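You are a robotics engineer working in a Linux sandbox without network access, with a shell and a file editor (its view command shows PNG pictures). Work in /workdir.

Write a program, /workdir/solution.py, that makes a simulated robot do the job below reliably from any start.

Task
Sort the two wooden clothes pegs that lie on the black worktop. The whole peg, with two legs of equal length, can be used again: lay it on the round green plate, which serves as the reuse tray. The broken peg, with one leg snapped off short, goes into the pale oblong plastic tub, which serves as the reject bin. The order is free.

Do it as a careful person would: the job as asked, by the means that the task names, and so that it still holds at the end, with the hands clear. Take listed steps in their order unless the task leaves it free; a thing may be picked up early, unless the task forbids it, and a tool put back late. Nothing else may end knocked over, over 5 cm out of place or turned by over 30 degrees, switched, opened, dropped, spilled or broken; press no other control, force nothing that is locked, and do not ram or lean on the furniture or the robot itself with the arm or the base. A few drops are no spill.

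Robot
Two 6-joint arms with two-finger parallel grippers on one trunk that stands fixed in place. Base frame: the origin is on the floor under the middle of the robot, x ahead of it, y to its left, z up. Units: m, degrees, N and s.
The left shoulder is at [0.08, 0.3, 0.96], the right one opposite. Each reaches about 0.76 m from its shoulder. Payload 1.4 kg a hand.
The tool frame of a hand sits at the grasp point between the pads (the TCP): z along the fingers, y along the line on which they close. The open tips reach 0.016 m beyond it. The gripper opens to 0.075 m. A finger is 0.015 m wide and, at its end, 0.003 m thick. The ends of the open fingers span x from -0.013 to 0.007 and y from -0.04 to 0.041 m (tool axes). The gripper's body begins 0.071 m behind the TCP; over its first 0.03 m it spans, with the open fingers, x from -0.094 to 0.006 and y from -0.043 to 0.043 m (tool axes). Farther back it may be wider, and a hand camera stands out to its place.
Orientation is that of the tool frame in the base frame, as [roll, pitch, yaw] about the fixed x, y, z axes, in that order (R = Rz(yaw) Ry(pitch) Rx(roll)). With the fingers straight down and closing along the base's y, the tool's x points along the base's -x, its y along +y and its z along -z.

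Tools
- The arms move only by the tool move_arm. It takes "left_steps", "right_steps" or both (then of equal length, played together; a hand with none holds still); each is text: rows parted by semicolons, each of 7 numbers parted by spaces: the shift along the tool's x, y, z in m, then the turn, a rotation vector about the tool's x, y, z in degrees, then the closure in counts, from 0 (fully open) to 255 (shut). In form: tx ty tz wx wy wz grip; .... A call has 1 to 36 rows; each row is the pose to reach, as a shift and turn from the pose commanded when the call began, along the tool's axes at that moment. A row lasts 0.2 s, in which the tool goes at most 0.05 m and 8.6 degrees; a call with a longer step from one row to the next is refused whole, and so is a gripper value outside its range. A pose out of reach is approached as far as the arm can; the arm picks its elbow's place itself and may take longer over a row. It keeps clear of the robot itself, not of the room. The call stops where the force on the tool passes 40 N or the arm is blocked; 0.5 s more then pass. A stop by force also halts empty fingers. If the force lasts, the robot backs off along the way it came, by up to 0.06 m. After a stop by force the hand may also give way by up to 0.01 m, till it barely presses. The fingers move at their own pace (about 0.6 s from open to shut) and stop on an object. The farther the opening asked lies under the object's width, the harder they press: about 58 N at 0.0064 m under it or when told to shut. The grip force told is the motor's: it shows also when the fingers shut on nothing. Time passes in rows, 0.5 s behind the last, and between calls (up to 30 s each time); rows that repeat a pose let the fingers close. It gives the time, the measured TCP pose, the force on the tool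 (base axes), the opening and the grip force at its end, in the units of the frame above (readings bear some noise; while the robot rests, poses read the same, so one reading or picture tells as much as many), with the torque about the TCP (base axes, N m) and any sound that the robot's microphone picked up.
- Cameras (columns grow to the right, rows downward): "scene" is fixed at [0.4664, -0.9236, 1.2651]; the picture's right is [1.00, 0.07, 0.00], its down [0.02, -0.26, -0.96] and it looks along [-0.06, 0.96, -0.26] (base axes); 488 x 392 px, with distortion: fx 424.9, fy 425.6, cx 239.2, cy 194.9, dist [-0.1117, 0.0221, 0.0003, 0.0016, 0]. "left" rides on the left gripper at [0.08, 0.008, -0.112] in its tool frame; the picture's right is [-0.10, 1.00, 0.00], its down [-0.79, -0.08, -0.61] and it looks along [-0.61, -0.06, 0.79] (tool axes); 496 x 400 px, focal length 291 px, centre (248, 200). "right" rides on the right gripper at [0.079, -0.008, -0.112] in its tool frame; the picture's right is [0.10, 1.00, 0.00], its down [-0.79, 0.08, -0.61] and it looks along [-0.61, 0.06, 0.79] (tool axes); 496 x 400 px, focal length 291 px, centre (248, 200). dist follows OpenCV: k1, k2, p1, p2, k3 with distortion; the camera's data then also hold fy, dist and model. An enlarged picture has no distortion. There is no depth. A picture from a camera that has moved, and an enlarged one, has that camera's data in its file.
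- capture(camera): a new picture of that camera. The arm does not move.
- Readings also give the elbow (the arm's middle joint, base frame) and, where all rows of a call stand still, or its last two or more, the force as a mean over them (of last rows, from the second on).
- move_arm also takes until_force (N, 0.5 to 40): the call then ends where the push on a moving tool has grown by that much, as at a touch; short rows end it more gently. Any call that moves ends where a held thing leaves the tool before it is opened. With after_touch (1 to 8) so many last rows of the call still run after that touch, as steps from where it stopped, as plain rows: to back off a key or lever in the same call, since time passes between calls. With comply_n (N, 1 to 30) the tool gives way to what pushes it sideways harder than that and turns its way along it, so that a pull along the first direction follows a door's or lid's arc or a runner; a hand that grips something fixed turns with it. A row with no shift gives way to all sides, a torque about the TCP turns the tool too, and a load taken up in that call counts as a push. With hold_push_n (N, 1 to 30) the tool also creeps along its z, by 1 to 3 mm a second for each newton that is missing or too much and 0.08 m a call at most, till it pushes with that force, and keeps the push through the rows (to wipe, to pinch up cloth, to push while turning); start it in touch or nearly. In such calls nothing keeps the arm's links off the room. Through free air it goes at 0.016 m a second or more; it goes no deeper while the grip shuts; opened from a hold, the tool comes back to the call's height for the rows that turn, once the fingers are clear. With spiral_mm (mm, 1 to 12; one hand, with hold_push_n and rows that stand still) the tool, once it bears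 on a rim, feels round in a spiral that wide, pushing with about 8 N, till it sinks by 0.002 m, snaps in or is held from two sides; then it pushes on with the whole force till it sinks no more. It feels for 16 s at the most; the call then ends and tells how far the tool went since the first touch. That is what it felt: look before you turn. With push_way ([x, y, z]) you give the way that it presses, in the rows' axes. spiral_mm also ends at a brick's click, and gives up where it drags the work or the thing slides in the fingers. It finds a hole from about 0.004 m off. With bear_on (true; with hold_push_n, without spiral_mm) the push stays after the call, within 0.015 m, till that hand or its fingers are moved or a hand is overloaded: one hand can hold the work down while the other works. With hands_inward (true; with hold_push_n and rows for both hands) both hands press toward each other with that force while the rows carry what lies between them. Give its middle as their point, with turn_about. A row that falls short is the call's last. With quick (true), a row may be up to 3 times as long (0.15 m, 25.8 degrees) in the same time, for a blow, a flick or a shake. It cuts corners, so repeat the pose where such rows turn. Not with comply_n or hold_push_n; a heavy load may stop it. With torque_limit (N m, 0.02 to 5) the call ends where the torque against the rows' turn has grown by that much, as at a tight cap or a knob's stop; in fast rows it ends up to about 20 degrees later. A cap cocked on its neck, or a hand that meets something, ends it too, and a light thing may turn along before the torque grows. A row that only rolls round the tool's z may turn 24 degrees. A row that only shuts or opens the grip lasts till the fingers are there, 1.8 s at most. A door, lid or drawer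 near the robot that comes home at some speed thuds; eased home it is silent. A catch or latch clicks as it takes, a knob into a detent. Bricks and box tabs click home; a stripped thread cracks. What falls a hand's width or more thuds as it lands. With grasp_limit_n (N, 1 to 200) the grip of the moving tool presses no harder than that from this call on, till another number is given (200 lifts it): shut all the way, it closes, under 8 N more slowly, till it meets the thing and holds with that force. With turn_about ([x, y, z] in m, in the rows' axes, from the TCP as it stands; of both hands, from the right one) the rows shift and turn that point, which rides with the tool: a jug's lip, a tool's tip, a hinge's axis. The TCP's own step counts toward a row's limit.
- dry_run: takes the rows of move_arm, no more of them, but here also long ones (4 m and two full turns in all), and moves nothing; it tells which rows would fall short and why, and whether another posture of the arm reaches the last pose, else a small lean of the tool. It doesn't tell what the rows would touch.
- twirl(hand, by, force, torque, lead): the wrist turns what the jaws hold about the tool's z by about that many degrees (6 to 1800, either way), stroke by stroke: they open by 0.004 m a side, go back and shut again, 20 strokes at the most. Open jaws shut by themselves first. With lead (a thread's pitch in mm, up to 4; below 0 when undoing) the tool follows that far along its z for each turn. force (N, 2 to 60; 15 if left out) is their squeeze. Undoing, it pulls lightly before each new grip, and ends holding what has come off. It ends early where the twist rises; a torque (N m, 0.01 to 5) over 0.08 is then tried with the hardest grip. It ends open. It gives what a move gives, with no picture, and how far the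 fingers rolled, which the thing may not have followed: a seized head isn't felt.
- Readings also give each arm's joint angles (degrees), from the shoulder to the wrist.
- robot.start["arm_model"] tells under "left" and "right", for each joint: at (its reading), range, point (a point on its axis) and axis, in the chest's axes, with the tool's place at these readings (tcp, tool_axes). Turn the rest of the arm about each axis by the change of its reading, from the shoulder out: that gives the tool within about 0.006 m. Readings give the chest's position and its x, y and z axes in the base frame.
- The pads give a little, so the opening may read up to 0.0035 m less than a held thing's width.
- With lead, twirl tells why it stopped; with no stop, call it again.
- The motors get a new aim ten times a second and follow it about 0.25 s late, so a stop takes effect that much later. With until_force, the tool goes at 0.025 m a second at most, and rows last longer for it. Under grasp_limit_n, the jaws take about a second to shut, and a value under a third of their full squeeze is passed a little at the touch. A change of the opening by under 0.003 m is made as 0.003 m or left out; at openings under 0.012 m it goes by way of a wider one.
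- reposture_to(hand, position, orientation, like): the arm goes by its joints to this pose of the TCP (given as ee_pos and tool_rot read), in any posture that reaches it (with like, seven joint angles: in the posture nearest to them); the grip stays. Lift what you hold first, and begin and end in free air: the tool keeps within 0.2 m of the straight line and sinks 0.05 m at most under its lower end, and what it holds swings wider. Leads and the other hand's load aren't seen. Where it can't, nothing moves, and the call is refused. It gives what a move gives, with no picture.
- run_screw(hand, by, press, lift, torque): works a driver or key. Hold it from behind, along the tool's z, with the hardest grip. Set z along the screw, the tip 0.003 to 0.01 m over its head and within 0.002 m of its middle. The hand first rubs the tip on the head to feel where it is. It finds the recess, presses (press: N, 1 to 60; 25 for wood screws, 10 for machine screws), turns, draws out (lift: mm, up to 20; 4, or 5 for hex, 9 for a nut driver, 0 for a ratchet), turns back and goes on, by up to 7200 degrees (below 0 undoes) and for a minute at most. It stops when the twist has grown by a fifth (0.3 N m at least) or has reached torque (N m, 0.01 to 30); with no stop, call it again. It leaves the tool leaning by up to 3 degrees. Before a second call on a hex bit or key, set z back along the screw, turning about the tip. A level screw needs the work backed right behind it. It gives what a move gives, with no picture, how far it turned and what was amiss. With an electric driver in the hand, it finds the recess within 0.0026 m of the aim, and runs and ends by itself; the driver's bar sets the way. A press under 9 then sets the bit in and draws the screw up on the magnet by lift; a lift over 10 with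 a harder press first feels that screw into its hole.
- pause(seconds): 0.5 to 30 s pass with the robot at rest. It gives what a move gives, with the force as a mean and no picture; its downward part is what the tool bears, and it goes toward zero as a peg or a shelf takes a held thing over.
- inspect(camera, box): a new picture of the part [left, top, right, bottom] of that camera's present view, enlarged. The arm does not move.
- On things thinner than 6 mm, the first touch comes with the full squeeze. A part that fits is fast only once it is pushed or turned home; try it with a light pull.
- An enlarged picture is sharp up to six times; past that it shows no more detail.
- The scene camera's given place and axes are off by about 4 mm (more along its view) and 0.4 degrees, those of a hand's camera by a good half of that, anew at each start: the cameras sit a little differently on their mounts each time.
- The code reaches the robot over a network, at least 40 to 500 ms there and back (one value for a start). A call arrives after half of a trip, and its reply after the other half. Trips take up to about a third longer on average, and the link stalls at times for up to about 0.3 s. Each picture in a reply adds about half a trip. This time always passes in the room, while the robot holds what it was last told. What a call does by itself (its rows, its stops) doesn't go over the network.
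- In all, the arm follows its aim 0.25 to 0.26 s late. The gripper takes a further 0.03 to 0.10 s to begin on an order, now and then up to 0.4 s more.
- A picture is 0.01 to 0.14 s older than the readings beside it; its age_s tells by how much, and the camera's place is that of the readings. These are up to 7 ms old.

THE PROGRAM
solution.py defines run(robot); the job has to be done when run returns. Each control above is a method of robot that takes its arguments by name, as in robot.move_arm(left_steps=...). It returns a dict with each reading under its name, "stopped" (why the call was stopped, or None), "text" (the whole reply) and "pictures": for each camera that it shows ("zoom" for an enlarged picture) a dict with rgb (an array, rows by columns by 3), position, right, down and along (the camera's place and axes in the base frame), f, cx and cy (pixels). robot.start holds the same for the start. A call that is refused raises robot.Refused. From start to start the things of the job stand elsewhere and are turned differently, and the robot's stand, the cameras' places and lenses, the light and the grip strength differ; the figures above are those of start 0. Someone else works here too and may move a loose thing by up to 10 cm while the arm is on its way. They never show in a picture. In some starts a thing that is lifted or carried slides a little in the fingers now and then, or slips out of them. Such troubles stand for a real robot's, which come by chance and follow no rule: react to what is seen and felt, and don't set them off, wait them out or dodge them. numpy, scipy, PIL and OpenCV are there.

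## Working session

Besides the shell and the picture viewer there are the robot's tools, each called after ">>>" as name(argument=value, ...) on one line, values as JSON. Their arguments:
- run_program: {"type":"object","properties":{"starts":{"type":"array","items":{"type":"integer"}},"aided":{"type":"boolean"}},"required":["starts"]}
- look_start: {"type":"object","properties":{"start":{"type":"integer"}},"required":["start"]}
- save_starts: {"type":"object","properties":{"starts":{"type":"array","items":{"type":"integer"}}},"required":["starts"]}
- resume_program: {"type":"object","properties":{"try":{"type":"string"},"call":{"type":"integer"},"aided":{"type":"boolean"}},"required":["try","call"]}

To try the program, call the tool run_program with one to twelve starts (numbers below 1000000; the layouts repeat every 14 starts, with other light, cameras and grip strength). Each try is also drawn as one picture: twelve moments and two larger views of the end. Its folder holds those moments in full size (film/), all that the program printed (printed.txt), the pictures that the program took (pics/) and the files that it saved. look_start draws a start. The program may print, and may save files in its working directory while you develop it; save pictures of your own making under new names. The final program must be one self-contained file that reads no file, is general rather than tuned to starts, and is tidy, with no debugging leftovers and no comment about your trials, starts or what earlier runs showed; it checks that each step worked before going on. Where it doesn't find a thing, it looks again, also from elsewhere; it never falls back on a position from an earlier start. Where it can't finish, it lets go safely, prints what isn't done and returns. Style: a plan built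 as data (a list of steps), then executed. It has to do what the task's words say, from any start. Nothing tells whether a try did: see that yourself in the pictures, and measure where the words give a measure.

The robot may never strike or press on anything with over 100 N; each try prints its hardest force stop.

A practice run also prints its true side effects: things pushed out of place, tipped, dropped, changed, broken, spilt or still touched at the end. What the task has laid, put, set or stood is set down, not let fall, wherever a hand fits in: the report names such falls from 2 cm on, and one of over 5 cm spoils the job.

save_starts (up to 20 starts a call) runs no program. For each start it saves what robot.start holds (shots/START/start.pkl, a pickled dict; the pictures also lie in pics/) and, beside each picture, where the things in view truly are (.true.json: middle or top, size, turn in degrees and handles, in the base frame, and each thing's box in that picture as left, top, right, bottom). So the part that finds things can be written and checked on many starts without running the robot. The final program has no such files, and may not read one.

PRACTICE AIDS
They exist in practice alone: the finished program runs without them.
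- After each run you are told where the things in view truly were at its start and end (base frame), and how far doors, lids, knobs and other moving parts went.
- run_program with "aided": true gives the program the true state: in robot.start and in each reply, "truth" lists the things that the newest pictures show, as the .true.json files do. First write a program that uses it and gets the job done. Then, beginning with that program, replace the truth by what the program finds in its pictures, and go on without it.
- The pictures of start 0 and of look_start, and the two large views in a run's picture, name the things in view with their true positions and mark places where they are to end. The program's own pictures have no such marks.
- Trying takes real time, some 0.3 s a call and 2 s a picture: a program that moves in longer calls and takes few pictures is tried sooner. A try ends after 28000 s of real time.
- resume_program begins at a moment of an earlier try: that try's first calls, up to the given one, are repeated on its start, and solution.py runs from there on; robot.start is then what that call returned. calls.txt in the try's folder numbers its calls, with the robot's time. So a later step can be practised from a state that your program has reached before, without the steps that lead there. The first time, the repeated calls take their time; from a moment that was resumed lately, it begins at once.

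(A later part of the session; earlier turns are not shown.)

```bash
cd /workdir && cat parts/4_job.py; cat dev/build.sh
```

```text
# ---------------------------------------------------------------- the job

DESTINATIONS = {"whole": "plate", "broken": "tub"}
MAX_SETBACKS = 10  # for each peg; a vain search counts for more
RETAKES = {"plate": 3, "tub": 0}  # tries at laying a peg properly that has slipped into its vessel

# Where the left hand looks from: fingertips, heading and pitch. The right one mirrors it.
REST = ((0.25, 0.31, 1.11), -3, 27)
INWARD = ((0.26, 0.16, 1.11), -15, 27)
NEAR_LOOKOUTS = [((0.31, 0.20, 1.03), -20, 8), ((0.26, 0.42, 1.09), 12, 24)]
FAR_LOOKOUTS = [((0.42, 0.10, 1.05), -20, 24), ((0.44, 0.32, 1.05), -10, 24), ((0.33, 0.36, 1.03), 10, 8)]


class Job:
    """The steps that a plan is made of. Each checks its result and raises Setback if it is bad."""

    def __init__(self, robot):
        chains = {side: Chain(robot.start, side) for side in SIDES}
        self.world = World(chains)
        self.arms = [Arm(robot, side, chains[side], self.world) for side in SIDES]
        self.arm = self.arms[0]  # the one at work
        self.source = None  # the way down to where the held peg was taken
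        self.way = None  # the way down that the working hand is on
        self.names = {}  # sort -> name of the peg, once one has been told from close by
        self.retakes = dict.fromkeys(DESTINATIONS, 0)
        self.sorted = set()

    # ---- helpers

    def peg(self, sort):
        return self.names.get(sort) or self.world.peg(sort)

    def is_home(self, sort):
        peg = self.peg(sort)
        return peg in self.world.known and self.world.holder(self.world[peg]) == DESTINATIONS[sort]

    def look_from(self, arm, lookout):
        (x, y, z), heading, pitch = lookout
        sign = SIDES[arm.side]
        arm.grip = 0.0
        arm.travel(arm.posture(np.array([x, sign * y, z]), np.radians(sign * heading), np.radians(pitch)))
        return arm.look()

    def rest(self, arm):
        if np.linalg.norm(arm.pose()[0] - np.multiply(REST[0], [1, SIDES[arm.side], 1])) > 0.04:
            self.look_from(arm, REST)

    def lookouts_over_tub(self, arm):
        """Lookouts that between them show the tub's floor."""
        (x, y, _), sign = self.world["tub"], SIDES[arm.side]
        if "tub" not in self.world.known or sign * y < -0.05:
            return []
        bearing = sign * np.degrees(arm.bearing(self.world["tub"]))
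        return [((x, sign * y, WORKTOP + 0.1), bearing + swing, 8) for swing in (0, 55, -55)]

    def search(self, names):
        """Look from one place after another, with the free hands, till all are seen afresh."""
        missing = set(names)
        side = np.mean([self.world[name][1] for name in names])
        arms = sorted((arm for arm in self.arms if not arm.held), key=lambda arm: -SIDES[arm.side] * side)
        rounds = [lambda arm: [REST, INWARD], lambda arm: NEAR_LOOKOUTS]
        if len(arms) == len(self.arms):
            rounds.append(lambda arm: FAR_LOOKOUTS)
            binned = any(name in PEGS and self.world.holder(self.world[name]) == "tub" for name in names)
            rounds.insert(0 if binned else len(rounds), self.lookouts_over_tub)
        for lookouts in rounds:
            for arm in arms:
                for lookout in lookouts(arm):
                    if missing:
                        missing -= self.look_from(arm, lookout)
                self.rest(arm)
        for name in missing:
            self.world.forget(name)
        return not missing

    def hover(self, sort):
        """Bring the open fingers over the peg, following it if it has been moved, and make
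        sure of where the tub stands if that is near."""
        arm, peg, vessel = self.arm, self.peg(sort), DESTINATIONS[sort]
        grasp, tub_seen = arm.plan_grasp(peg, vessel), False
        for _ in range(6):
            if not grasp:
                raise Setback(f"the {sort} peg is out of reach")
            pose, reached = self.world[peg], grasp
            arm.grip = grasp.opening
            arm.travel(grasp.above)
            if not arm.sees(peg):
                raise Setback(f"the {sort} peg is not where it was seen")
            if self.peg(sort) != peg:
                raise Setback(f"seen from close by, this is not the {sort} peg")
            stays = not has_moved(peg, pose, self.world[peg], 0.012)
            if self.world.is_by_tub(self.world[peg]) and not (tub_seen or "tub" in arm.in_view):
                tub_seen, stays = self.search(["tub"]), False
            grasp = arm.plan_grasp(peg, vessel)
            if grasp and stays and grasp.is_like(reached):
                arm.grip = grasp.opening
                return grasp
        raise Setback(f"the {sort} peg does not stay in one place")

    def plan_laying(self, sort):
        laying = self.arm.plan_laying(DESTINATIONS[sort], self.arm.load)
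        if not laying:
            raise Setback(f"the {DESTINATIONS[sort]} is out of reach")
        return laying

    def come_up(self):
        """Leave by the way down, with open fingers unless they hold a peg."""
        arm, way = self.arm, self.way
        if way:
            if not arm.held and arm.grip < way.opening:
                arm.set_grip(way.opening)
            self.way = None
            arm.slide(way.above)

    def let_go(self):
        self.arm.held = self.arm.load = None
        self.come_up()

    def put_back(self):
        """Set a held peg down where it was taken."""
        arm = self.arm
        if arm.held:
            arm.travel(self.source.above)
            self.way = self.source
            try:
                arm.touch(self.source, arm.lower(self.source, 0.012))
            finally:
                self.let_go()

    # ---- steps

    def survey(self):
        """Raise the hands, and look over the worktop with each."""
        for arm in self.arms:
            height = arm.pose()[0][2]
            if height < WORKTOP + 0.04:
                arm.slide(arm.aim, np.array([-0.015, 0, WORKTOP + 0.08 - height]), pace=0.7)
        for arm in sorted(self.arms, key=lambda arm: arm is not self.arm):
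            self.look_from(arm, INWARD)
            self.look_from(arm, REST)

    def find(self, sort):
        """Make sure that the peg and its vessel are known."""
        wanted = {self.peg(sort), DESTINATIONS[sort]} if self.names else {*PEGS, *VESSELS}
        if wanted - self.world.known:
            self.search(wanted - self.world.known)
        for name in (self.peg(sort), DESTINATIONS[sort]):
            if name not in self.world.known:
                raise Setback(f"the {name if name in VESSELS else sort + ' peg'} was not found")

    def pick(self, sort):
        """Take the peg with the arm that best reaches both it and its vessel."""
        peg, vessel = self.peg(sort), DESTINATIONS[sort]
        self.put_back()
        self.retakes[sort] -= 1
        costs = {}
        for arm in self.arms:
            grasp = arm.plan_grasp(peg, vessel)
            laying = grasp and arm.plan_laying(vessel, arm.peg_in_fingers(grasp.down))
            if laying:
                costs[arm] = grasp.cost + laying.cost
        if not costs:
            raise Setback(f"no arm reaches both the {sort} peg and the {vessel}")
        arm = self.arm = min(costs, key=costs.get)
        for other in self.arms:
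            if other is not arm:
                self.rest(other)

        grasp = self.way = self.hover(sort)
        shift = arm.lower(grasp, 0.014, peg)
        # A plate gives way under a push on its rim, so that is not felt for.
        if arm.touch(grasp, shift, -0.002 if grasp.onto_plate else -0.015) > 0.011:
            raise Setback("the fingers came down on something")
        arm.set_grip(0.0, grasp_limit_n=GRIP_FORCE)
        if not HELD_OPENING[0] < arm.opening < HELD_OPENING[1]:
            raise Setback(f"the fingers did not close on the {sort} peg")
        self.names = {each: name for each in DESTINATIONS for name in PEGS if (each == sort) == (name == peg)}
        self.source, self.retakes[sort] = grasp, RETAKES[vessel]
        arm.held, arm.load = peg, arm.peg_in_fingers(arm.joints, self.world[peg])
        self.come_up()

    def carry(self, sort):
        """Bring the peg to just short of its vessel, from where all of that is in view."""
        arm, vessel = self.arm, DESTINATIONS[sort]
        for _ in range(4):
            pose, laying = self.world[vessel], self.plan_laying(sort)
            tip, frame = arm.pose(laying.above)
            back = frame[:, 0] * [1, 1, 0] / np.linalg.norm(frame[:2, 0])
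            arm.travel(arm.solve(tip + 0.055 * back, frame[None], laying.above)[0])
            if not arm.sees(vessel):
                if not self.search([vessel]):
                    raise Setback(f"the {vessel} was not found")
            elif not has_moved(vessel, pose, self.world[vessel], 0.025):
                return
        raise Setback(f"the {vessel} could not be seen from close by")

    def lay(self, sort):
        """Set the peg down on the vessel's floor, and let go."""
        arm, vessel = self.arm, DESTINATIONS[sort]
        pose, reached = self.world[vessel], self.plan_laying(sort)
        arm.travel(reached.above)
        arm.watch(vessel, pose)
        pose, laying = self.world[vessel], self.plan_laying(sort)
        if not laying.is_like(reached):
            arm.travel(laying.above)
        self.way = laying
        shift = arm.lower(laying, 0.012 if laying.touches else 0.0, vessel)
        # If the hand keeps stopping a little high, the peg has tilted in the fingers and is down.
        if laying.touches and arm.touch(laying, shift) > min(0.015 + 0.01 * len(arm.failures), 0.035):
            raise Setback(f"the {sort} peg stopped above the {vessel}'s floor")
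        arm.watch(vessel, pose)
        self.retakes[sort] = 0
        self.let_go()

    def confirm(self, sort):
        """See that the peg lies in its vessel."""
        arm, peg = self.arm, self.peg(sort)
        arm.grip = 0.06
        arm.slide(arm.aim, 0.015 * UP)
        if not arm.sees(peg):
            self.search([peg])
        self.check(sort)

    def check(self, sort):
        """Whether the peg was last seen within where its vessel now stands."""
        self.sorted.discard(sort)
        if not self.is_home(sort):
            raise Setback(f"the {sort} peg was not seen in the {DESTINATIONS[sort]}")
        self.sorted.add(sort)

    def recover(self, sort):
        """After a setback: get the hand clear, and look again for what is not in it."""
        arm, vessel = self.arm, DESTINATIONS[sort]
        if self.way:
            arm.failures.append(self.way.down)
        self.come_up()
        if arm.held and not (vessel in self.world.known and arm.plan_laying(vessel, arm.load)):
            self.put_back()
        if not arm.held:
            self.search([self.peg(sort), vessel])

    def withdraw(self):
        """Set down what is still held, and take both hands away from the things."""
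        self.come_up()
        self.put_back()
        for arm in self.arms:
            self.rest(arm)

    def is_needless(self, action, sort=None):
        """Whether a step would redo what has already been reached."""
        if sort and self.arm.held == self.peg(sort):
            return action in ("find", "pick")
        if action == "pick":
            return self.is_home(sort) and self.retakes[sort] <= 0
        return action in ("carry", "lay")


def sorting_steps(sort):
    return [(action, sort) for action in ("find", "pick", "carry", "lay", "confirm")]


def build_plan():
    """The job as a list of steps: the name of a method of Job, and the peg that it is about."""
    return [("survey",),
            *sorting_steps("whole"),
            *sorting_steps("broken"),
            ("survey",),
            ("check", "whole"),
            ("check", "broken"),
            ("withdraw",)]


def execute(job, plan, troubles):
    """Run the steps. After a setback, that peg's steps begin anew, till its tries are used up."""
    setbacks = dict.fromkeys(DESTINATIONS, 0)
    while plan:
        (action, *subject), *plan = plan
        try:
            if not job.is_needless(action, *subject):
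                getattr(job, action)(*subject)
        except troubles as trouble:
            print(f"{action}: {trouble}")
            for sort in subject:
                setbacks[sort] += 4 if action == "find" else 1
                plan = [step for step in plan if step not in sorting_steps(sort)]
                again = setbacks[sort] <= MAX_SETBACKS
                plan = ([("recover", sort), *sorting_steps(sort)] if again else [("withdraw",)]) + plan


def run(robot):
    job = Job(robot)
    execute(job, build_plan(), (Setback, robot.Refused, np.linalg.LinAlgError))
    for sort, vessel in DESTINATIONS.items():
        print(f"{'Done' if sort in job.sorted else 'Not done'}: the {sort} peg to the {vessel}.")
cd /workdir; cat parts/[1-4]_*.py > solution.py; [ "$1" = clean ] || cat dev/wrapper.py >> solution.py
```

```bash
cd /workdir && cp -r parts dev/parts_v7 && sh dev/build.sh clean && python -c "import solution; print('ok')" && grep -n -i -E "truth|open\(|pickle|imwrite|\.save" solution.py; wc -l solution.py; md5sum solution.py
```

```text
ok
1274 solution.py
0f2353a7bfcc8a1ac005e4e44f807228  solution.py
```

>>> run_program(starts=[54,55,56,57,58,59,60,61,62,63,64,65], aided=false)

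```text
start 54: the program ran to its end; ended at 124 s after 76 calls; force stops 0; side effects: none; picture: runs/024_start54/film.png
truly, at the start (base frame, m): wooden clothes peg middle [0.362, 0.198, 0.914], turned 2.0 degrees; side plate top [0.499, 0.031, 0.915], turned 177.0 degrees; broken clothes peg middle [0.378, -0.205, 0.915], turned -16.0 degrees; empty food tub middle [0.526, -0.184, 0.94], turned -18.0 degrees; double oven main temperature dial middle [0.35, 0.425, 0.798], turned to 0.0 degrees (shut 0.0, open 260.0); double oven main function dial middle [0.35, 0.525, 0.798], turned to 0.0 degrees (shut 0.0, open 180.0); hob front left knob middle [0.46, 0.35, 0.93], turned to 0.0 degrees (shut 0.0, open 160.0); hob back left knob middle [0.577, 0.35, 0.93], turned to 0.0 degrees (shut 0.0, open 160.0); double oven top function dial middle [0.35, 0.775, 0.798], turned to 0.0 degrees (shut 0.0, open 180.0)
truly, at the end (base frame, m): wooden clothes peg middle [0.501, 0.032, 0.919], turned -32.0 degrees; side plate top [0.499, 0.031, 0.915], turned 177.0 degrees; broken clothes peg middle [0.521, -0.186, 0.919], turned -16.0 degrees; empty food tub middle [0.526, -0.184, 0.94], turned -18.0 degrees; hob front left knob middle [0.46, 0.35, 0.93], turned to 0.0 degrees (shut 0.0, open 160.0); hob back left knob middle [0.577, 0.35, 0.93], turned to 0.0 degrees (shut 0.0, open 160.0); side plate middle [0.499, 0.031, 0.921], turned 177.0 degrees
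truly, parts that move: double oven main temperature dial turns from 0 (shut) to 260 (open) degrees: 0 at the start, 0 to 0 on the way, 0 at the end; double oven main function dial turns from 0 (shut) to 180 (open) degrees: 0 at the start, 0 to 0 on the way, 0 at the end; hob front left knob turns from 0 (shut) to 160 (open) degrees: 0 at the start, 0 to 0 on the way, 0 at the end; hob back left knob turns from 0 (shut) to 160 (open) degrees: 0 at the start, 0 to 0 on the way, 0 at the end; double oven top function dial turns from 0 (shut) to 180 (open) degrees: 0 at the start, 0 to 0 on the way, 0 at the end; hob back right knob turns from 0 (shut) to 160 (open) degrees: 0 at the start, 0 to 0 on the way, 0 at the end; pan top drawer slides from 0 (shut) to 445 (open) mm: 0 at the start, 0 to 0 on the way, 0 at the end
Done: the whole peg to the plate.
Done: the broken peg to the tub.

start 55: the program ran to its end; ended at 159 s after 82 calls; force stops 0; side effects: none; picture: runs/024_start55/film.png
truly, at the start (base frame, m): wooden clothes peg middle [0.401, 0.164, 0.914], turned -75.0 degrees; side plate top [0.574, 0.204, 0.915], turned -84.0 degrees; broken clothes peg middle [0.413, -0.082, 0.915], turned -103.0 degrees; empty food tub middle [0.547, -0.194, 0.94], turned 165.0 degrees; side plate middle [0.574, 0.204, 0.921], turned -84.0 degrees; pan top drawer middle [0.619, 0.091, 0.744], slid to 0.0 (shut 0.0, open 0.445)
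truly, at the end (base frame, m): wooden clothes peg middle [0.576, 0.204, 0.919], turned -10.0 degrees; side plate top [0.574, 0.204, 0.915], turned -84.0 degrees; broken clothes peg middle [0.547, -0.195, 0.919], turned 162.0 degrees; empty food tub middle [0.547, -0.194, 0.94], turned 165.0 degrees; side plate middle [0.574, 0.204, 0.921], turned -84.0 degrees; hob front left knob middle [0.51, 0.6, 0.93], turned to 0.0 degrees (shut 0.0, open 160.0)
truly, parts that move: pan top drawer slides from 0 (shut) to 445 (open) mm: 0 at the start, 0 to 0 on the way, 0 at the end; hob front left knob turns from 0 (shut) to 160 (open) degrees: 0 at the start, 0 to 0 on the way, 0 at the end; kettle lid turns from 0 (shut) to 82 (open) degrees: -0 at the start, -0 to -0 on the way, -0 at the end; kettle switch turns from 0 (shut) to 14 (open) degrees: 0 at the start, 0 to 0 on the way, 0 at the end
Done: the whole peg to the plate.
Done: the broken peg to the tub.

start 56: the program ran to its end; ended at 145 s after 78 calls; force stops 0; side effects: none; picture: runs/024_start56/film.png
truly, at the start (base frame, m): wooden clothes peg middle [0.433, 0.091, 0.914], turned 162.0 degrees; side plate top [0.52, -0.061, 0.915], turned -90.0 degrees; broken clothes peg middle [0.43, -0.386, 0.915], turned -17.0 degrees; empty food tub middle [0.416, -0.242, 0.94], turned -102.0 degrees; double oven main temperature dial middle [0.35, 0.475, 0.798], turned to 0.0 degrees (shut 0.0, open 260.0); hob back left knob middle [0.577, 0.4, 0.93], turned to 0.0 degrees (shut 0.0, open 160.0); double oven main function dial middle [0.35, 0.575, 0.798], turned to 0.0 degrees (shut 0.0, open 180.0); side plate middle [0.52, -0.061, 0.921], turned -90.0 degrees
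truly, at the end (base frame, m): wooden clothes peg middle [0.52, -0.065, 0.919], turned 141.0 degrees; side plate top [0.52, -0.061, 0.915], turned -90.0 degrees; broken clothes peg middle [0.416, -0.242, 0.919], turned 19.0 degrees; empty food tub middle [0.416, -0.241, 0.94], turned -102.0 degrees; hob front left knob middle [0.46, 0.4, 0.93], turned to 0.0 degrees (shut 0.0, open 160.0); hob back left knob middle [0.577, 0.4, 0.93], turned to 0.0 degrees (shut 0.0, open 160.0); side plate middle [0.52, -0.061, 0.921], turned -90.0 degrees
truly, parts that move: double oven main temperature dial turns from 0 (shut) to 260 (open) degrees: 0 at the start, 0 to 0 on the way, 0 at the end; hob back left knob turns from 0 (shut) to 160 (open) degrees: 0 at the start, 0 to 0 on the way, 0 at the end; double oven main function dial turns from 0 (shut) to 180 (open) degrees: 0 at the start, 0 to 0 on the way, 0 at the end; hob front left knob turns from 0 (shut) to 160 (open) degrees: 0 at the start, 0 to 0 on the way, 0 at the end; pan top drawer slides from 0 (shut) to 445 (open) mm: 0 at the start, 0 to 0 on the way, 0 at the end; hob back right knob turns from 0 (shut) to 160 (open) degrees: 0 at the start, 0 to 0 on the way, 0 at the end; kettle lid turns from 0 (shut) to 82 (open) degrees: -0 at the start, -0 to -0 on the way, -0 at the end; kettle switch turns from 0 (shut) to 14 (open) degrees: 0 at the start, 0 to 0 on the way, 0 at the end
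Done: the whole peg to the plate.
Done: the broken peg to the tub.

start 57: the program ran to its end; ended at 133 s after 78 calls; force stops 0; side effects: none; picture: runs/024_start57/film.png
truly, at the start (base frame, m): wooden clothes peg middle [0.404, 0.22, 0.914], turned 144.0 degrees; side plate top [0.558, 0.044, 0.915], turned 99.0 degrees; broken clothes peg middle [0.413, -0.227, 0.915], turned -20.0 degrees; empty food tub middle [0.553, -0.203, 0.94], turned -149.0 degrees; side plate middle [0.558, 0.044, 0.921], turned 99.0 degrees; hob front left knob middle [0.51, 0.6, 0.93], turned to 0.0 degrees (shut 0.0, open 160.0); pan top drawer middle [0.619, 0.091, 0.744], slid to 0.0 (shut 0.0, open 0.445); hob back left knob middle [0.627, 0.6, 0.93], turned to 0.0 degrees (shut 0.0, open 160.0)
truly, at the end (base frame, m): wooden clothes peg middle [0.561, 0.044, 0.919], turned 153.0 degrees; side plate top [0.558, 0.044, 0.915], turned 100.0 degrees; broken clothes peg middle [0.551, -0.204, 0.919], turned 31.0 degrees; empty food tub middle [0.553, -0.203, 0.94], turned -149.0 degrees; hob front left knob middle [0.51, 0.6, 0.93], turned to 0.0 degrees (shut 0.0, open 160.0)
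truly, parts that move: hob front left knob turns from 0 (shut) to 160 (open) degrees: 0 at the start, 0 to 0 on the way, 0 at the end; pan top drawer slides from 0 (shut) to 445 (open) mm: 0 at the start, 0 to 0 on the way, 0 at the end; hob back left knob turns from 0 (shut) to 160 (open) degrees: 0 at the start, 0 to 0 on the way, 0 at the end; pan middle drawer slides from 0 (shut) to 445 (open) mm: 0 at the start, 0 to 0 on the way, 0 at the end; kettle lid turns from 0 (shut) to 82 (open) degrees: -0 at the start, -0 to -0 on the way, -0 at the end; kettle switch turns from 0 (shut) to 14 (open) degrees: 0 at the start, 0 to 0 on the way, 0 at the end; espresso machine power button slides from 0 (shut) to 3 (open) mm: -0 at the start, -0 to -0 on the way, -0 at the end
Done: the whole peg to the plate.
Done: the broken peg to the tub.

start 58: the program ran to its end; ended at 137 s after 81 calls; force stops 0; side effects: none; picture: runs/024_start58/film.png
truly, at the start (base frame, m): wooden clothes peg middle [0.442, 0.388, 0.914], turned 80.0 degrees; side plate top [0.442, 0.198, 0.915], turned -168.0 degrees; broken clothes peg middle [0.503, -0.131, 0.915], turned 121.0 degrees; empty food tub middle [0.618, -0.119, 0.94], turned 173.0 degrees; hob front left knob middle [0.46, 0.5, 0.93], turned to 0.0 degrees (shut 0.0, open 160.0); double oven main temperature dial middle [0.35, 0.575, 0.798], turned to 0.0 degrees (shut 0.0, open 260.0); double oven main function dial middle [0.35, 0.675, 0.798], turned to 0.0 degrees (shut 0.0, open 180.0); hob back left knob middle [0.577, 0.5, 0.93], turned to 0.0 degrees (shut 0.0, open 160.0); side plate middle [0.442, 0.198, 0.921], turned -168.0 degrees
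truly, at the end (base frame, m): wooden clothes peg middle [0.446, 0.196, 0.919], turned -16.0 degrees; side plate top [0.442, 0.198, 0.915], turned -168.0 degrees; broken clothes peg middle [0.616, -0.119, 0.919], turned 178.0 degrees; empty food tub middle [0.62, -0.119, 0.94], turned 173.0 degrees; side plate middle [0.442, 0.198, 0.921], turned -168.0 degrees; hob front left knob middle [0.46, 0.5, 0.93], turned to 0.0 degrees (shut 0.0, open 160.0); hob back left knob middle [0.577, 0.5, 0.93], turned to 0.0 degrees (shut 0.0, open 160.0)
truly, parts that move: hob front left knob turns from 0 (shut) to 160 (open) degrees: 0 at the start, 0 to 0 on the way, 0 at the end; double oven main temperature dial turns from 0 (shut) to 260 (open) degrees: 0 at the start, 0 to 0 on the way, 0 at the end; double oven main function dial turns from 0 (shut) to 180 (open) degrees: 0 at the start, 0 to 0 on the way, 0 at the end; hob back left knob turns from 0 (shut) to 160 (open) degrees: 0 at the start, 0 to 0 on the way, 0 at the end; hob back right knob turns from 0 (shut) to 160 (open) degrees: 0 at the start, 0 to 0 on the way, 0 at the end; hob front right knob turns from 0 (shut) to 160 (open) degrees: 0 at the start, 0 to 0 on the way, 0 at the end; pan top drawer slides from 0 (shut) to 445 (open) mm: 0 at the start, 0 to 0 on the way, 0 at the end; kettle lid turns from 0 (shut) to 82 (open) degrees: -0 at the start, -0 to -0 on the way, -0 at the end
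Done: the whole peg to the plate.
Done: the broken peg to the tub.

start 59: the program ran to its end; ended at 168 s after 78 calls; force stops 0; side effects: none; picture: runs/024_start59/film.png
truly, at the start (base frame, m): wooden clothes peg middle [0.552, 0.269, 0.914], turned 94.0 degrees; side plate top [0.467, 0.055, 0.915], turned -79.0 degrees; broken clothes peg middle [0.451, -0.118, 0.915], turned -7.0 degrees; empty food tub middle [0.554, -0.231, 0.94], turned 0.0 degrees; side plate middle [0.467, 0.055, 0.921], turned -79.0 degrees; pan top drawer middle [0.619, 0.091, 0.744], slid to 0.0 (shut 0.0, open 0.445)
truly, at the end (base frame, m): wooden clothes peg middle [0.468, 0.053, 0.919], turned 150.0 degrees; side plate top [0.467, 0.055, 0.915], turned -79.0 degrees; broken clothes peg middle [0.551, -0.225, 0.919], turned -2.0 degrees; empty food tub middle [0.554, -0.225, 0.94], turned -1.0 degrees; side plate middle [0.467, 0.055, 0.921], turned -79.0 degrees; hob front left knob middle [0.51, 0.6, 0.93], turned to 0.0 degrees (shut 0.0, open 160.0)
truly, parts that move: pan top drawer slides from 0 (shut) to 445 (open) mm: 0 at the start, 0 to 0 on the way, 0 at the end; hob front left knob turns from 0 (shut) to 160 (open) degrees: 0 at the start, 0 to 0 on the way, 0 at the end; hob back left knob turns from 0 (shut) to 160 (open) degrees: 0 at the start, 0 to 0 on the way, 0 at the end; hob back right knob turns from 0 (shut) to 160 (open) degrees: 0 at the start, 0 to 0 on the way, 0 at the end; hob front right knob turns from 0 (shut) to 160 (open) degrees: 0 at the start, 0 to 0 on the way, 0 at the end; kettle lid turns from 0 (shut) to 82 (open) degrees: -0 at the start, -0 to -0 on the way, -0 at the end; kettle switch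 turns from 0 (shut) to 14 (open) degrees: 0 at the start, 0 to 0 on the way, 0 at the end; brew head clamp lever turns from 0 (shut) to 80 (open) degrees: 0 at the start, 0 to 0 on the way, 0 at the end
Done: the whole peg to the plate.
Done: the broken peg to the tub.

start 60: the program ran to its end; ended at 125 s after 77 calls; force stops 0; side effects: none; picture: runs/024_start60/film.png
truly, at the start (base frame, m): wooden clothes peg middle [0.411, 0.047, 0.914], turned 100.0 degrees; side plate top [0.529, -0.115, 0.915], turned 87.0 degrees; broken clothes peg middle [0.538, -0.446, 0.915], turned -154.0 degrees; empty food tub middle [0.432, -0.311, 0.94], turned -25.0 degrees; hob front left knob middle [0.46, 0.4, 0.93], turned to 0.0 degrees (shut 0.0, open 160.0); double oven main temperature dial middle [0.35, 0.475, 0.798], turned to 0.0 degrees (shut 0.0, open 260.0); hob back left knob middle [0.577, 0.4, 0.93], turned to 0.0 degrees (shut 0.0, open 160.0); double oven main function dial middle [0.35, 0.575, 0.798], turned to 0.0 degrees (shut 0.0, open 180.0); hob back right knob middle [0.693, 0.4, 0.93], turned to 0.0 degrees (shut 0.0, open 160.0)
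truly, at the end (base frame, m): wooden clothes peg middle [0.535, -0.115, 0.919], turned 22.0 degrees; side plate top [0.529, -0.115, 0.915], turned 87.0 degrees; broken clothes peg middle [0.433, -0.316, 0.919], turned 159.0 degrees; empty food tub middle [0.431, -0.317, 0.94], turned -25.0 degrees; hob front left knob middle [0.46, 0.4, 0.93], turned to 0.0 degrees (shut 0.0, open 160.0); hob back left knob middle [0.577, 0.4, 0.93], turned to 0.0 degrees (shut 0.0, open 160.0); side plate middle [0.529, -0.115, 0.921], turned 87.0 degrees
truly, parts that move: hob front left knob turns from 0 (shut) to 160 (open) degrees: 0 at the start, 0 to 0 on the way, 0 at the end; double oven main temperature dial turns from 0 (shut) to 260 (open) degrees: 0 at the start, 0 to 0 on the way, 0 at the end; hob back left knob turns from 0 (shut) to 160 (open) degrees: 0 at the start, 0 to 0 on the way, 0 at the end; double oven main function dial turns from 0 (shut) to 180 (open) degrees: 0 at the start, 0 to 0 on the way, 0 at the end; hob back right knob turns from 0 (shut) to 160 (open) degrees: 0 at the start, 0 to 0 on the way, 0 at the end; pan top drawer slides from 0 (shut) to 445 (open) mm: 0 at the start, 0 to 0 on the way, 0 at the end; kettle lid turns from 0 (shut) to 82 (open) degrees: -0 at the start, -0 to -0 on the way, -0 at the end
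Done: the whole peg to the plate.
Done: the broken peg to the tub.

start 61: the program ran to its end; ended at 149 s after 82 calls; force stops 0; side effects: none; picture: runs/024_start61/film.png
truly, at the start (base frame, m): wooden clothes peg middle [0.377, 0.17, 0.914], turned 19.0 degrees; side plate top [0.52, 0.038, 0.915], turned -90.0 degrees; broken clothes peg middle [0.42, -0.249, 0.915], turned 96.0 degrees; empty food tub middle [0.522, -0.292, 0.94], turned 91.0 degrees; hob front left knob middle [0.46, 0.55, 0.93], turned to 0.0 degrees (shut 0.0, open 160.0); side plate middle [0.52, 0.038, 0.921], turned -90.0 degrees; wooden canister lid middle [0.7, 0.154, 1.034], turned -90.0 degrees; orange canister middle [0.7, 0.154, 0.971], turned -76.0 degrees
truly, at the end (base frame, m): wooden clothes peg middle [0.52, 0.037, 0.919], turned 36.0 degrees; side plate top [0.52, 0.038, 0.915], turned -90.0 degrees; broken clothes peg middle [0.518, -0.294, 0.919], turned -147.0 degrees; empty food tub middle [0.522, -0.292, 0.94], turned 91.0 degrees; hob front left knob middle [0.46, 0.55, 0.93], turned to 0.0 degrees (shut 0.0, open 160.0); side plate middle [0.52, 0.038, 0.921], turned -90.0 degrees
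truly, parts that move: hob front left knob turns from 0 (shut) to 160 (open) degrees: 0 at the start, 0 to 0 on the way, 0 at the end; pan top drawer slides from 0 (shut) to 445 (open) mm: 0 at the start, 0 to 0 on the way, 0 at the end; hob back left knob turns from 0 (shut) to 160 (open) degrees: 0 at the start, 0 to 0 on the way, 0 at the end; kettle lid turns from 0 (shut) to 82 (open) degrees: -0 at the start, -0 to -0 on the way, -0 at the end; kettle switch turns from 0 (shut) to 14 (open) degrees: 0 at the start, 0 to 0 on the way, 0 at the end; brew head clamp lever turns from 0 (shut) to 80 (open) degrees: 0 at the start, 0 to 0 on the way, 0 at the end; brew head seal slides from 0 (shut) to 12 (open) mm: 0 at the start, 0 to 0 on the way, 0 at the end
pick: the peg is no longer where the hand is going
Done: the whole peg to the plate.
Done: the broken peg to the tub.

start 62: the program ran to its end; ended at 145 s after 79 calls; force stops 0; side effects: none; picture: runs/024_start62/film.png
truly, at the start (base frame, m): wooden clothes peg middle [0.374, 0.197, 0.914], turned -90.0 degrees; side plate top [0.465, 0.022, 0.915], turned 80.0 degrees; broken clothes peg middle [0.391, -0.249, 0.915], turned 101.0 degrees; empty food tub middle [0.516, -0.285, 0.94], turned 93.0 degrees; hob front left knob middle [0.46, 0.35, 0.93], turned to 0.0 degrees (shut 0.0, open 160.0); double oven main temperature dial middle [0.35, 0.425, 0.798], turned to 0.0 degrees (shut 0.0, open 260.0); double oven main function dial middle [0.35, 0.525, 0.798], turned to 0.0 degrees (shut 0.0, open 180.0); side plate middle [0.465, 0.022, 0.921], turned 80.0 degrees; wooden canister lid middle [0.7, 0.206, 1.034], turned -90.0 degrees; orange canister middle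 [0.7, 0.206, 0.971], turned -76.0 degrees; wooden canister lid middle [0.7, 0.107, 1.034], turned -90.0 degrees; orange canister middle [0.7, 0.107, 0.971], turned -76.0 degrees
truly, at the end (base frame, m): wooden clothes peg middle [0.462, 0.019, 0.919], turned -36.0 degrees; side plate top [0.465, 0.022, 0.915], turned 80.0 degrees; broken clothes peg middle [0.513, -0.285, 0.919], turned 152.0 degrees; empty food tub middle [0.516, -0.285, 0.94], turned 93.0 degrees; hob front left knob middle [0.46, 0.35, 0.93], turned to 0.0 degrees (shut 0.0, open 160.0); hob back left knob middle [0.577, 0.35, 0.93], turned to 0.0 degrees (shut 0.0, open 160.0); side plate middle [0.465, 0.022, 0.921], turned 80.0 degrees
truly, parts that move: hob front left knob turns from 0 (shut) to 160 (open) degrees: 0 at the start, 0 to 0 on the way, 0 at the end; double oven main temperature dial turns from 0 (shut) to 260 (open) degrees: 0 at the start, 0 to 0 on the way, 0 at the end; double oven main function dial turns from 0 (shut) to 180 (open) degrees: 0 at the start, 0 to 0 on the way, 0 at the end; hob back left knob turns from 0 (shut) to 160 (open) degrees: 0 at the start, 0 to 0 on the way, 0 at the end; hob back right knob turns from 0 (shut) to 160 (open) degrees: 0 at the start, 0 to 0 on the way, 0 at the end; pan top drawer slides from 0 (shut) to 445 (open) mm: 0 at the start, 0 to 0 on the way, 0 at the end; kettle lid turns from 0 (shut) to 82 (open) degrees: -0 at the start, -0 to -0 on the way, -0 at the end
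Done: the whole peg to the plate.
Done: the broken peg to the tub.

start 63: the program ran to its end; ended at 150 s after 82 calls; force stops 0; side effects: none; picture: runs/024_start63/film.png
truly, at the start (base frame, m): wooden clothes peg middle [0.424, 0.221, 0.914], turned -171.0 degrees; side plate top [0.505, 0.088, 0.915], turned 173.0 degrees; broken clothes peg middle [0.355, -0.293, 0.915], turned -76.0 degrees; empty food tub middle [0.47, -0.139, 0.94], turned 84.0 degrees; hob front left knob middle [0.46, 0.4, 0.93], turned to 0.0 degrees (shut 0.0, open 160.0); double oven main temperature dial middle [0.35, 0.475, 0.798], turned to 0.0 degrees (shut 0.0, open 260.0); hob back left knob middle [0.577, 0.4, 0.93], turned to 0.0 degrees (shut 0.0, open 160.0); side plate middle [0.505, 0.088, 0.921], turned 173.0 degrees; wooden canister lid middle [0.7, 0.262, 1.034], turned -90.0 degrees; orange canister middle [0.7, 0.262, 0.971], turned -76.0 degrees; hob back right knob middle [0.693, 0.4, 0.93], turned to 0.0 degrees (shut 0.0, open 160.0); wooden canister lid middle [0.7, 0.163, 1.034], turned -90.0 degrees; orange canister middle [0.7, 0.163, 0.971], turned -76.0 degrees
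truly, at the end (base frame, m): wooden clothes peg middle [0.505, 0.092, 0.919], turned 154.0 degrees; side plate top [0.505, 0.088, 0.915], turned 173.0 degrees; broken clothes peg middle [0.471, -0.135, 0.919], turned 81.0 degrees; empty food tub middle [0.47, -0.139, 0.94], turned 84.0 degrees; hob front left knob middle [0.46, 0.4, 0.93], turned to 0.0 degrees (shut 0.0, open 160.0); hob back left knob middle [0.577, 0.4, 0.93], turned to 0.0 degrees (shut 0.0, open 160.0); side plate middle [0.505, 0.088, 0.921], turned 173.0 degrees
truly, parts that move: hob front left knob turns from 0 (shut) to 160 (open) degrees: 0 at the start, 0 to 0 on the way, 0 at the end; double oven main temperature dial turns from 0 (shut) to 260 (open) degrees: 0 at the start, 0 to 0 on the way, 0 at the end; hob back left knob turns from 0 (shut) to 160 (open) degrees: 0 at the start, 0 to 0 on the way, 0 at the end; hob back right knob turns from 0 (shut) to 160 (open) degrees: 0 at the start, 0 to 0 on the way, 0 at the end; pan top drawer slides from 0 (shut) to 445 (open) mm: 0 at the start, 0 to 0 on the way, 0 at the end; hob front right knob turns from 0 (shut) to 160 (open) degrees: 0 at the start, 0 to 0 on the way, 0 at the end
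Done: the whole peg to the plate.
Done: the broken peg to the tub.

start 64: the program ran to its end; ended at 148 s after 78 calls; force stops 0; side effects: none; picture: runs/024_start64/film.png
truly, at the start (base frame, m): wooden clothes peg middle [0.535, 0.195, 0.914], turned 17.0 degrees; side plate top [0.472, -0.006, 0.915], turned -97.0 degrees; broken clothes peg middle [0.383, -0.21, 0.915], turned -128.0 degrees; empty food tub middle [0.517, -0.205, 0.94], turned 134.0 degrees; side plate middle [0.472, -0.006, 0.921], turned -97.0 degrees; espresso machine power button middle [0.576, -0.561, 1.162], slid to -0.0 (shut 0.0, open 0.003); espresso machine single shot button middle [0.576, -0.603, 1.162], slid to -0.0 (shut 0.0, open 0.003); hob front left knob middle [0.46, 0.65, 0.93], turned to 0.0 degrees (shut 0.0, open 160.0); wooden canister lid middle [0.7, 0.176, 1.034], turned -90.0 degrees; orange canister middle [0.7, 0.176, 0.971], turned -76.0 degrees; pan top drawer middle [0.569, 0.141, 0.744], slid to 0.0 (shut 0.0, open 0.445); steel frothing jug middle [0.636, -0.583, 0.993], turned -90.0 degrees
truly, at the end (base frame, m): wooden clothes peg middle [0.474, -0.011, 0.919], turned -37.0 degrees; side plate top [0.472, -0.006, 0.915], turned -97.0 degrees; broken clothes peg middle [0.515, -0.206, 0.919], turned 134.0 degrees; empty food tub middle [0.517, -0.207, 0.94], turned 134.0 degrees; espresso machine power button middle [0.576, -0.561, 1.162], slid to -0.0 (shut 0.0, open 0.003); side plate middle [0.472, -0.006, 0.921], turned -97.0 degrees; espresso machine single shot button middle [0.576, -0.603, 1.162], slid to -0.0 (shut 0.0, open 0.003); hob front left knob middle [0.46, 0.65, 0.93], turned to 0.0 degrees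 (shut 0.0, open 160.0)
truly, parts that move: espresso machine power button slides from 0 (shut) to 3 (open) mm: -0 at the start, -0 to -0 on the way, -0 at the end; espresso machine single shot button slides from 0 (shut) to 3 (open) mm: -0 at the start, -0 to -0 on the way, -0 at the end; hob front left knob turns from 0 (shut) to 160 (open) degrees: 0 at the start, 0 to 0 on the way, 0 at the end; pan top drawer slides from 0 (shut) to 445 (open) mm: 0 at the start, 0 to 0 on the way, 0 at the end; brew head seal slides from 0 (shut) to 12 (open) mm: 0 at the start, 0 to 0 on the way, 0 at the end; brew head clamp lever turns from 0 (shut) to 80 (open) degrees: 0 at the start, 0 to 0 on the way, 0 at the end; pan middle drawer slides from 0 (shut) to 445 (open) mm: 0 at the start, 0 to 0 on the way, 0 at the end; kettle lid turns from 0 (shut) to 82 (open) degrees: -0 at the start, -0 to -0 on the way, -0 at the end
Done: the whole peg to the plate.
Done: the broken peg to the tub.

start 65: the program ran to its end; ended at 136 s after 77 calls; force stops 0; side effects: none; picture: runs/024_start65/film.png
truly, at the start (base frame, m): wooden clothes peg middle [0.487, 0.142, 0.914], turned 72.0 degrees; side plate top [0.52, -0.044, 0.915], turned -90.0 degrees; broken clothes peg middle [0.401, -0.26, 0.915], turned -61.0 degrees; empty food tub middle [0.521, -0.272, 0.94], turned 175.0 degrees; hob front left knob middle [0.46, 0.55, 0.93], turned to 0.0 degrees (shut 0.0, open 160.0); hob back left knob middle [0.577, 0.55, 0.93], turned to 0.0 degrees (shut 0.0, open 160.0); side plate middle [0.52, -0.044, 0.921], turned -90.0 degrees
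truly, at the end (base frame, m): wooden clothes peg middle [0.52, -0.046, 0.919], turned 143.0 degrees; side plate top [0.52, -0.044, 0.915], turned -90.0 degrees; broken clothes peg middle [0.523, -0.271, 0.919], turned -6.0 degrees; empty food tub middle [0.523, -0.272, 0.94], turned 175.0 degrees; hob front left knob middle [0.46, 0.55, 0.93], turned to 0.0 degrees (shut 0.0, open 160.0); side plate middle [0.52, -0.044, 0.921], turned -90.0 degrees
truly, parts that move: hob front left knob turns from 0 (shut) to 160 (open) degrees: 0 at the start, 0 to 0 on the way, 0 at the end; hob back left knob turns from 0 (shut) to 160 (open) degrees: 0 at the start, 0 to 0 on the way, 0 at the end; pan top drawer slides from 0 (shut) to 445 (open) mm: 0 at the start, 0 to 0 on the way, 0 at the end; hob back right knob turns from 0 (shut) to 160 (open) degrees: 0 at the start, 0 to 0 on the way, 0 at the end; kettle switch turns from 0 (shut) to 14 (open) degrees: 0 at the start, 0 to 0 on the way, 0 at the end; kettle lid turns from 0 (shut) to 82 (open) degrees: -0 at the start, -0 to -0 on the way, -0 at the end
Done: the whole peg to the plate.
Done: the broken peg to the tub.
```

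```bash
cd /workdir && md5sum solution.py && ls runs | tail -14 && ls runs/024_start61 && cat runs/024_start61/printed.txt && sed -n 1,90p runs/024_start61/calls.txt | cut -c1-110
```

```text
0f2353a7bfcc8a1ac005e4e44f807228  solution.py
023_start52
023_start53
024_start54
024_start55
024_start56
024_start57
024_start58
024_start59
024_start60
024_start61
024_start62
024_start63
024_start64
024_start65
calls.txt
film
film.png
pics
printed.txt
solution.py
pick: the peg is no longer where the hand is going
Done: the whole peg to the plate.
Done: the broken peg to the tub.
1 3.0 s move_arm
2 3.2 s capture
3 6.4 s move_arm
4 6.5 s capture
5 11.2 s move_arm
6 11.4 s capture
7 14.7 s move_arm
8 14.9 s capture
9 19.7 s move_arm
10 19.9 s capture
11 21.9 s move_arm
12 22.0 s capture
13 23.8 s move_arm
14 27.5 s move_arm
15 27.7 s capture
16 33.8 s move_arm
17 34.0 s capture
18 36.1 s move_arm
19 36.3 s capture
20 38.2 s move_arm
21 38.4 s capture
22 40.6 s move_arm
23 41.9 s move_arm
24 43.1 s move_arm
25 45.6 s move_arm
26 47.7 s move_arm
27 50.7 s move_arm
28 50.9 s capture
29 56.2 s move_arm
30 56.4 s capture
31 58.3 s move_arm
32 58.5 s capture
33 60.3 s move_arm
34 60.5 s capture
35 62.4 s move_arm
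36 63.7 s move_arm
37 65.0 s move_arm
38 65.2 s capture
39 66.9 s move_arm
40 68.8 s move_arm
41 70.3 s move_arm
42 70.5 s capture
43 78.3 s move_arm
44 78.5 s capture
45 80.6 s move_arm
46 80.8 s capture
47 82.9 s move_arm
48 83.0 s capture
49 85.0 s move_arm
50 85.2 s capture
51 87.3 s move_arm
52 88.8 s move_arm
53 90.1 s move_arm
54 92.7 s move_arm
55 95.4 s move_arm
56 100.7 s move_arm
57 105.8 s move_arm
58 105.9 s capture
59 110.8 s move_arm
60 111.0 s capture
61 114.2 s move_arm
62 114.4 s capture
63 116.8 s move_arm
64 117.0 s capture
65 119.0 s move_arm
66 119.2 s capture
67 121.8 s move_arm
68 123.7 s move_arm
69 125.2 s move_arm
70 125.4 s capture
71 127.1 s move_arm
72 131.6 s move_arm
73 133.1 s move_arm
74 133.3 s capture
75 138.1 s move_arm
76 138.3 s capture
77 141.6 s move_arm
78 141.8 s capture
79 145.1 s move_arm
80 145.3 s capture
81 148.3 s move_arm
82 148.5 s capture
```

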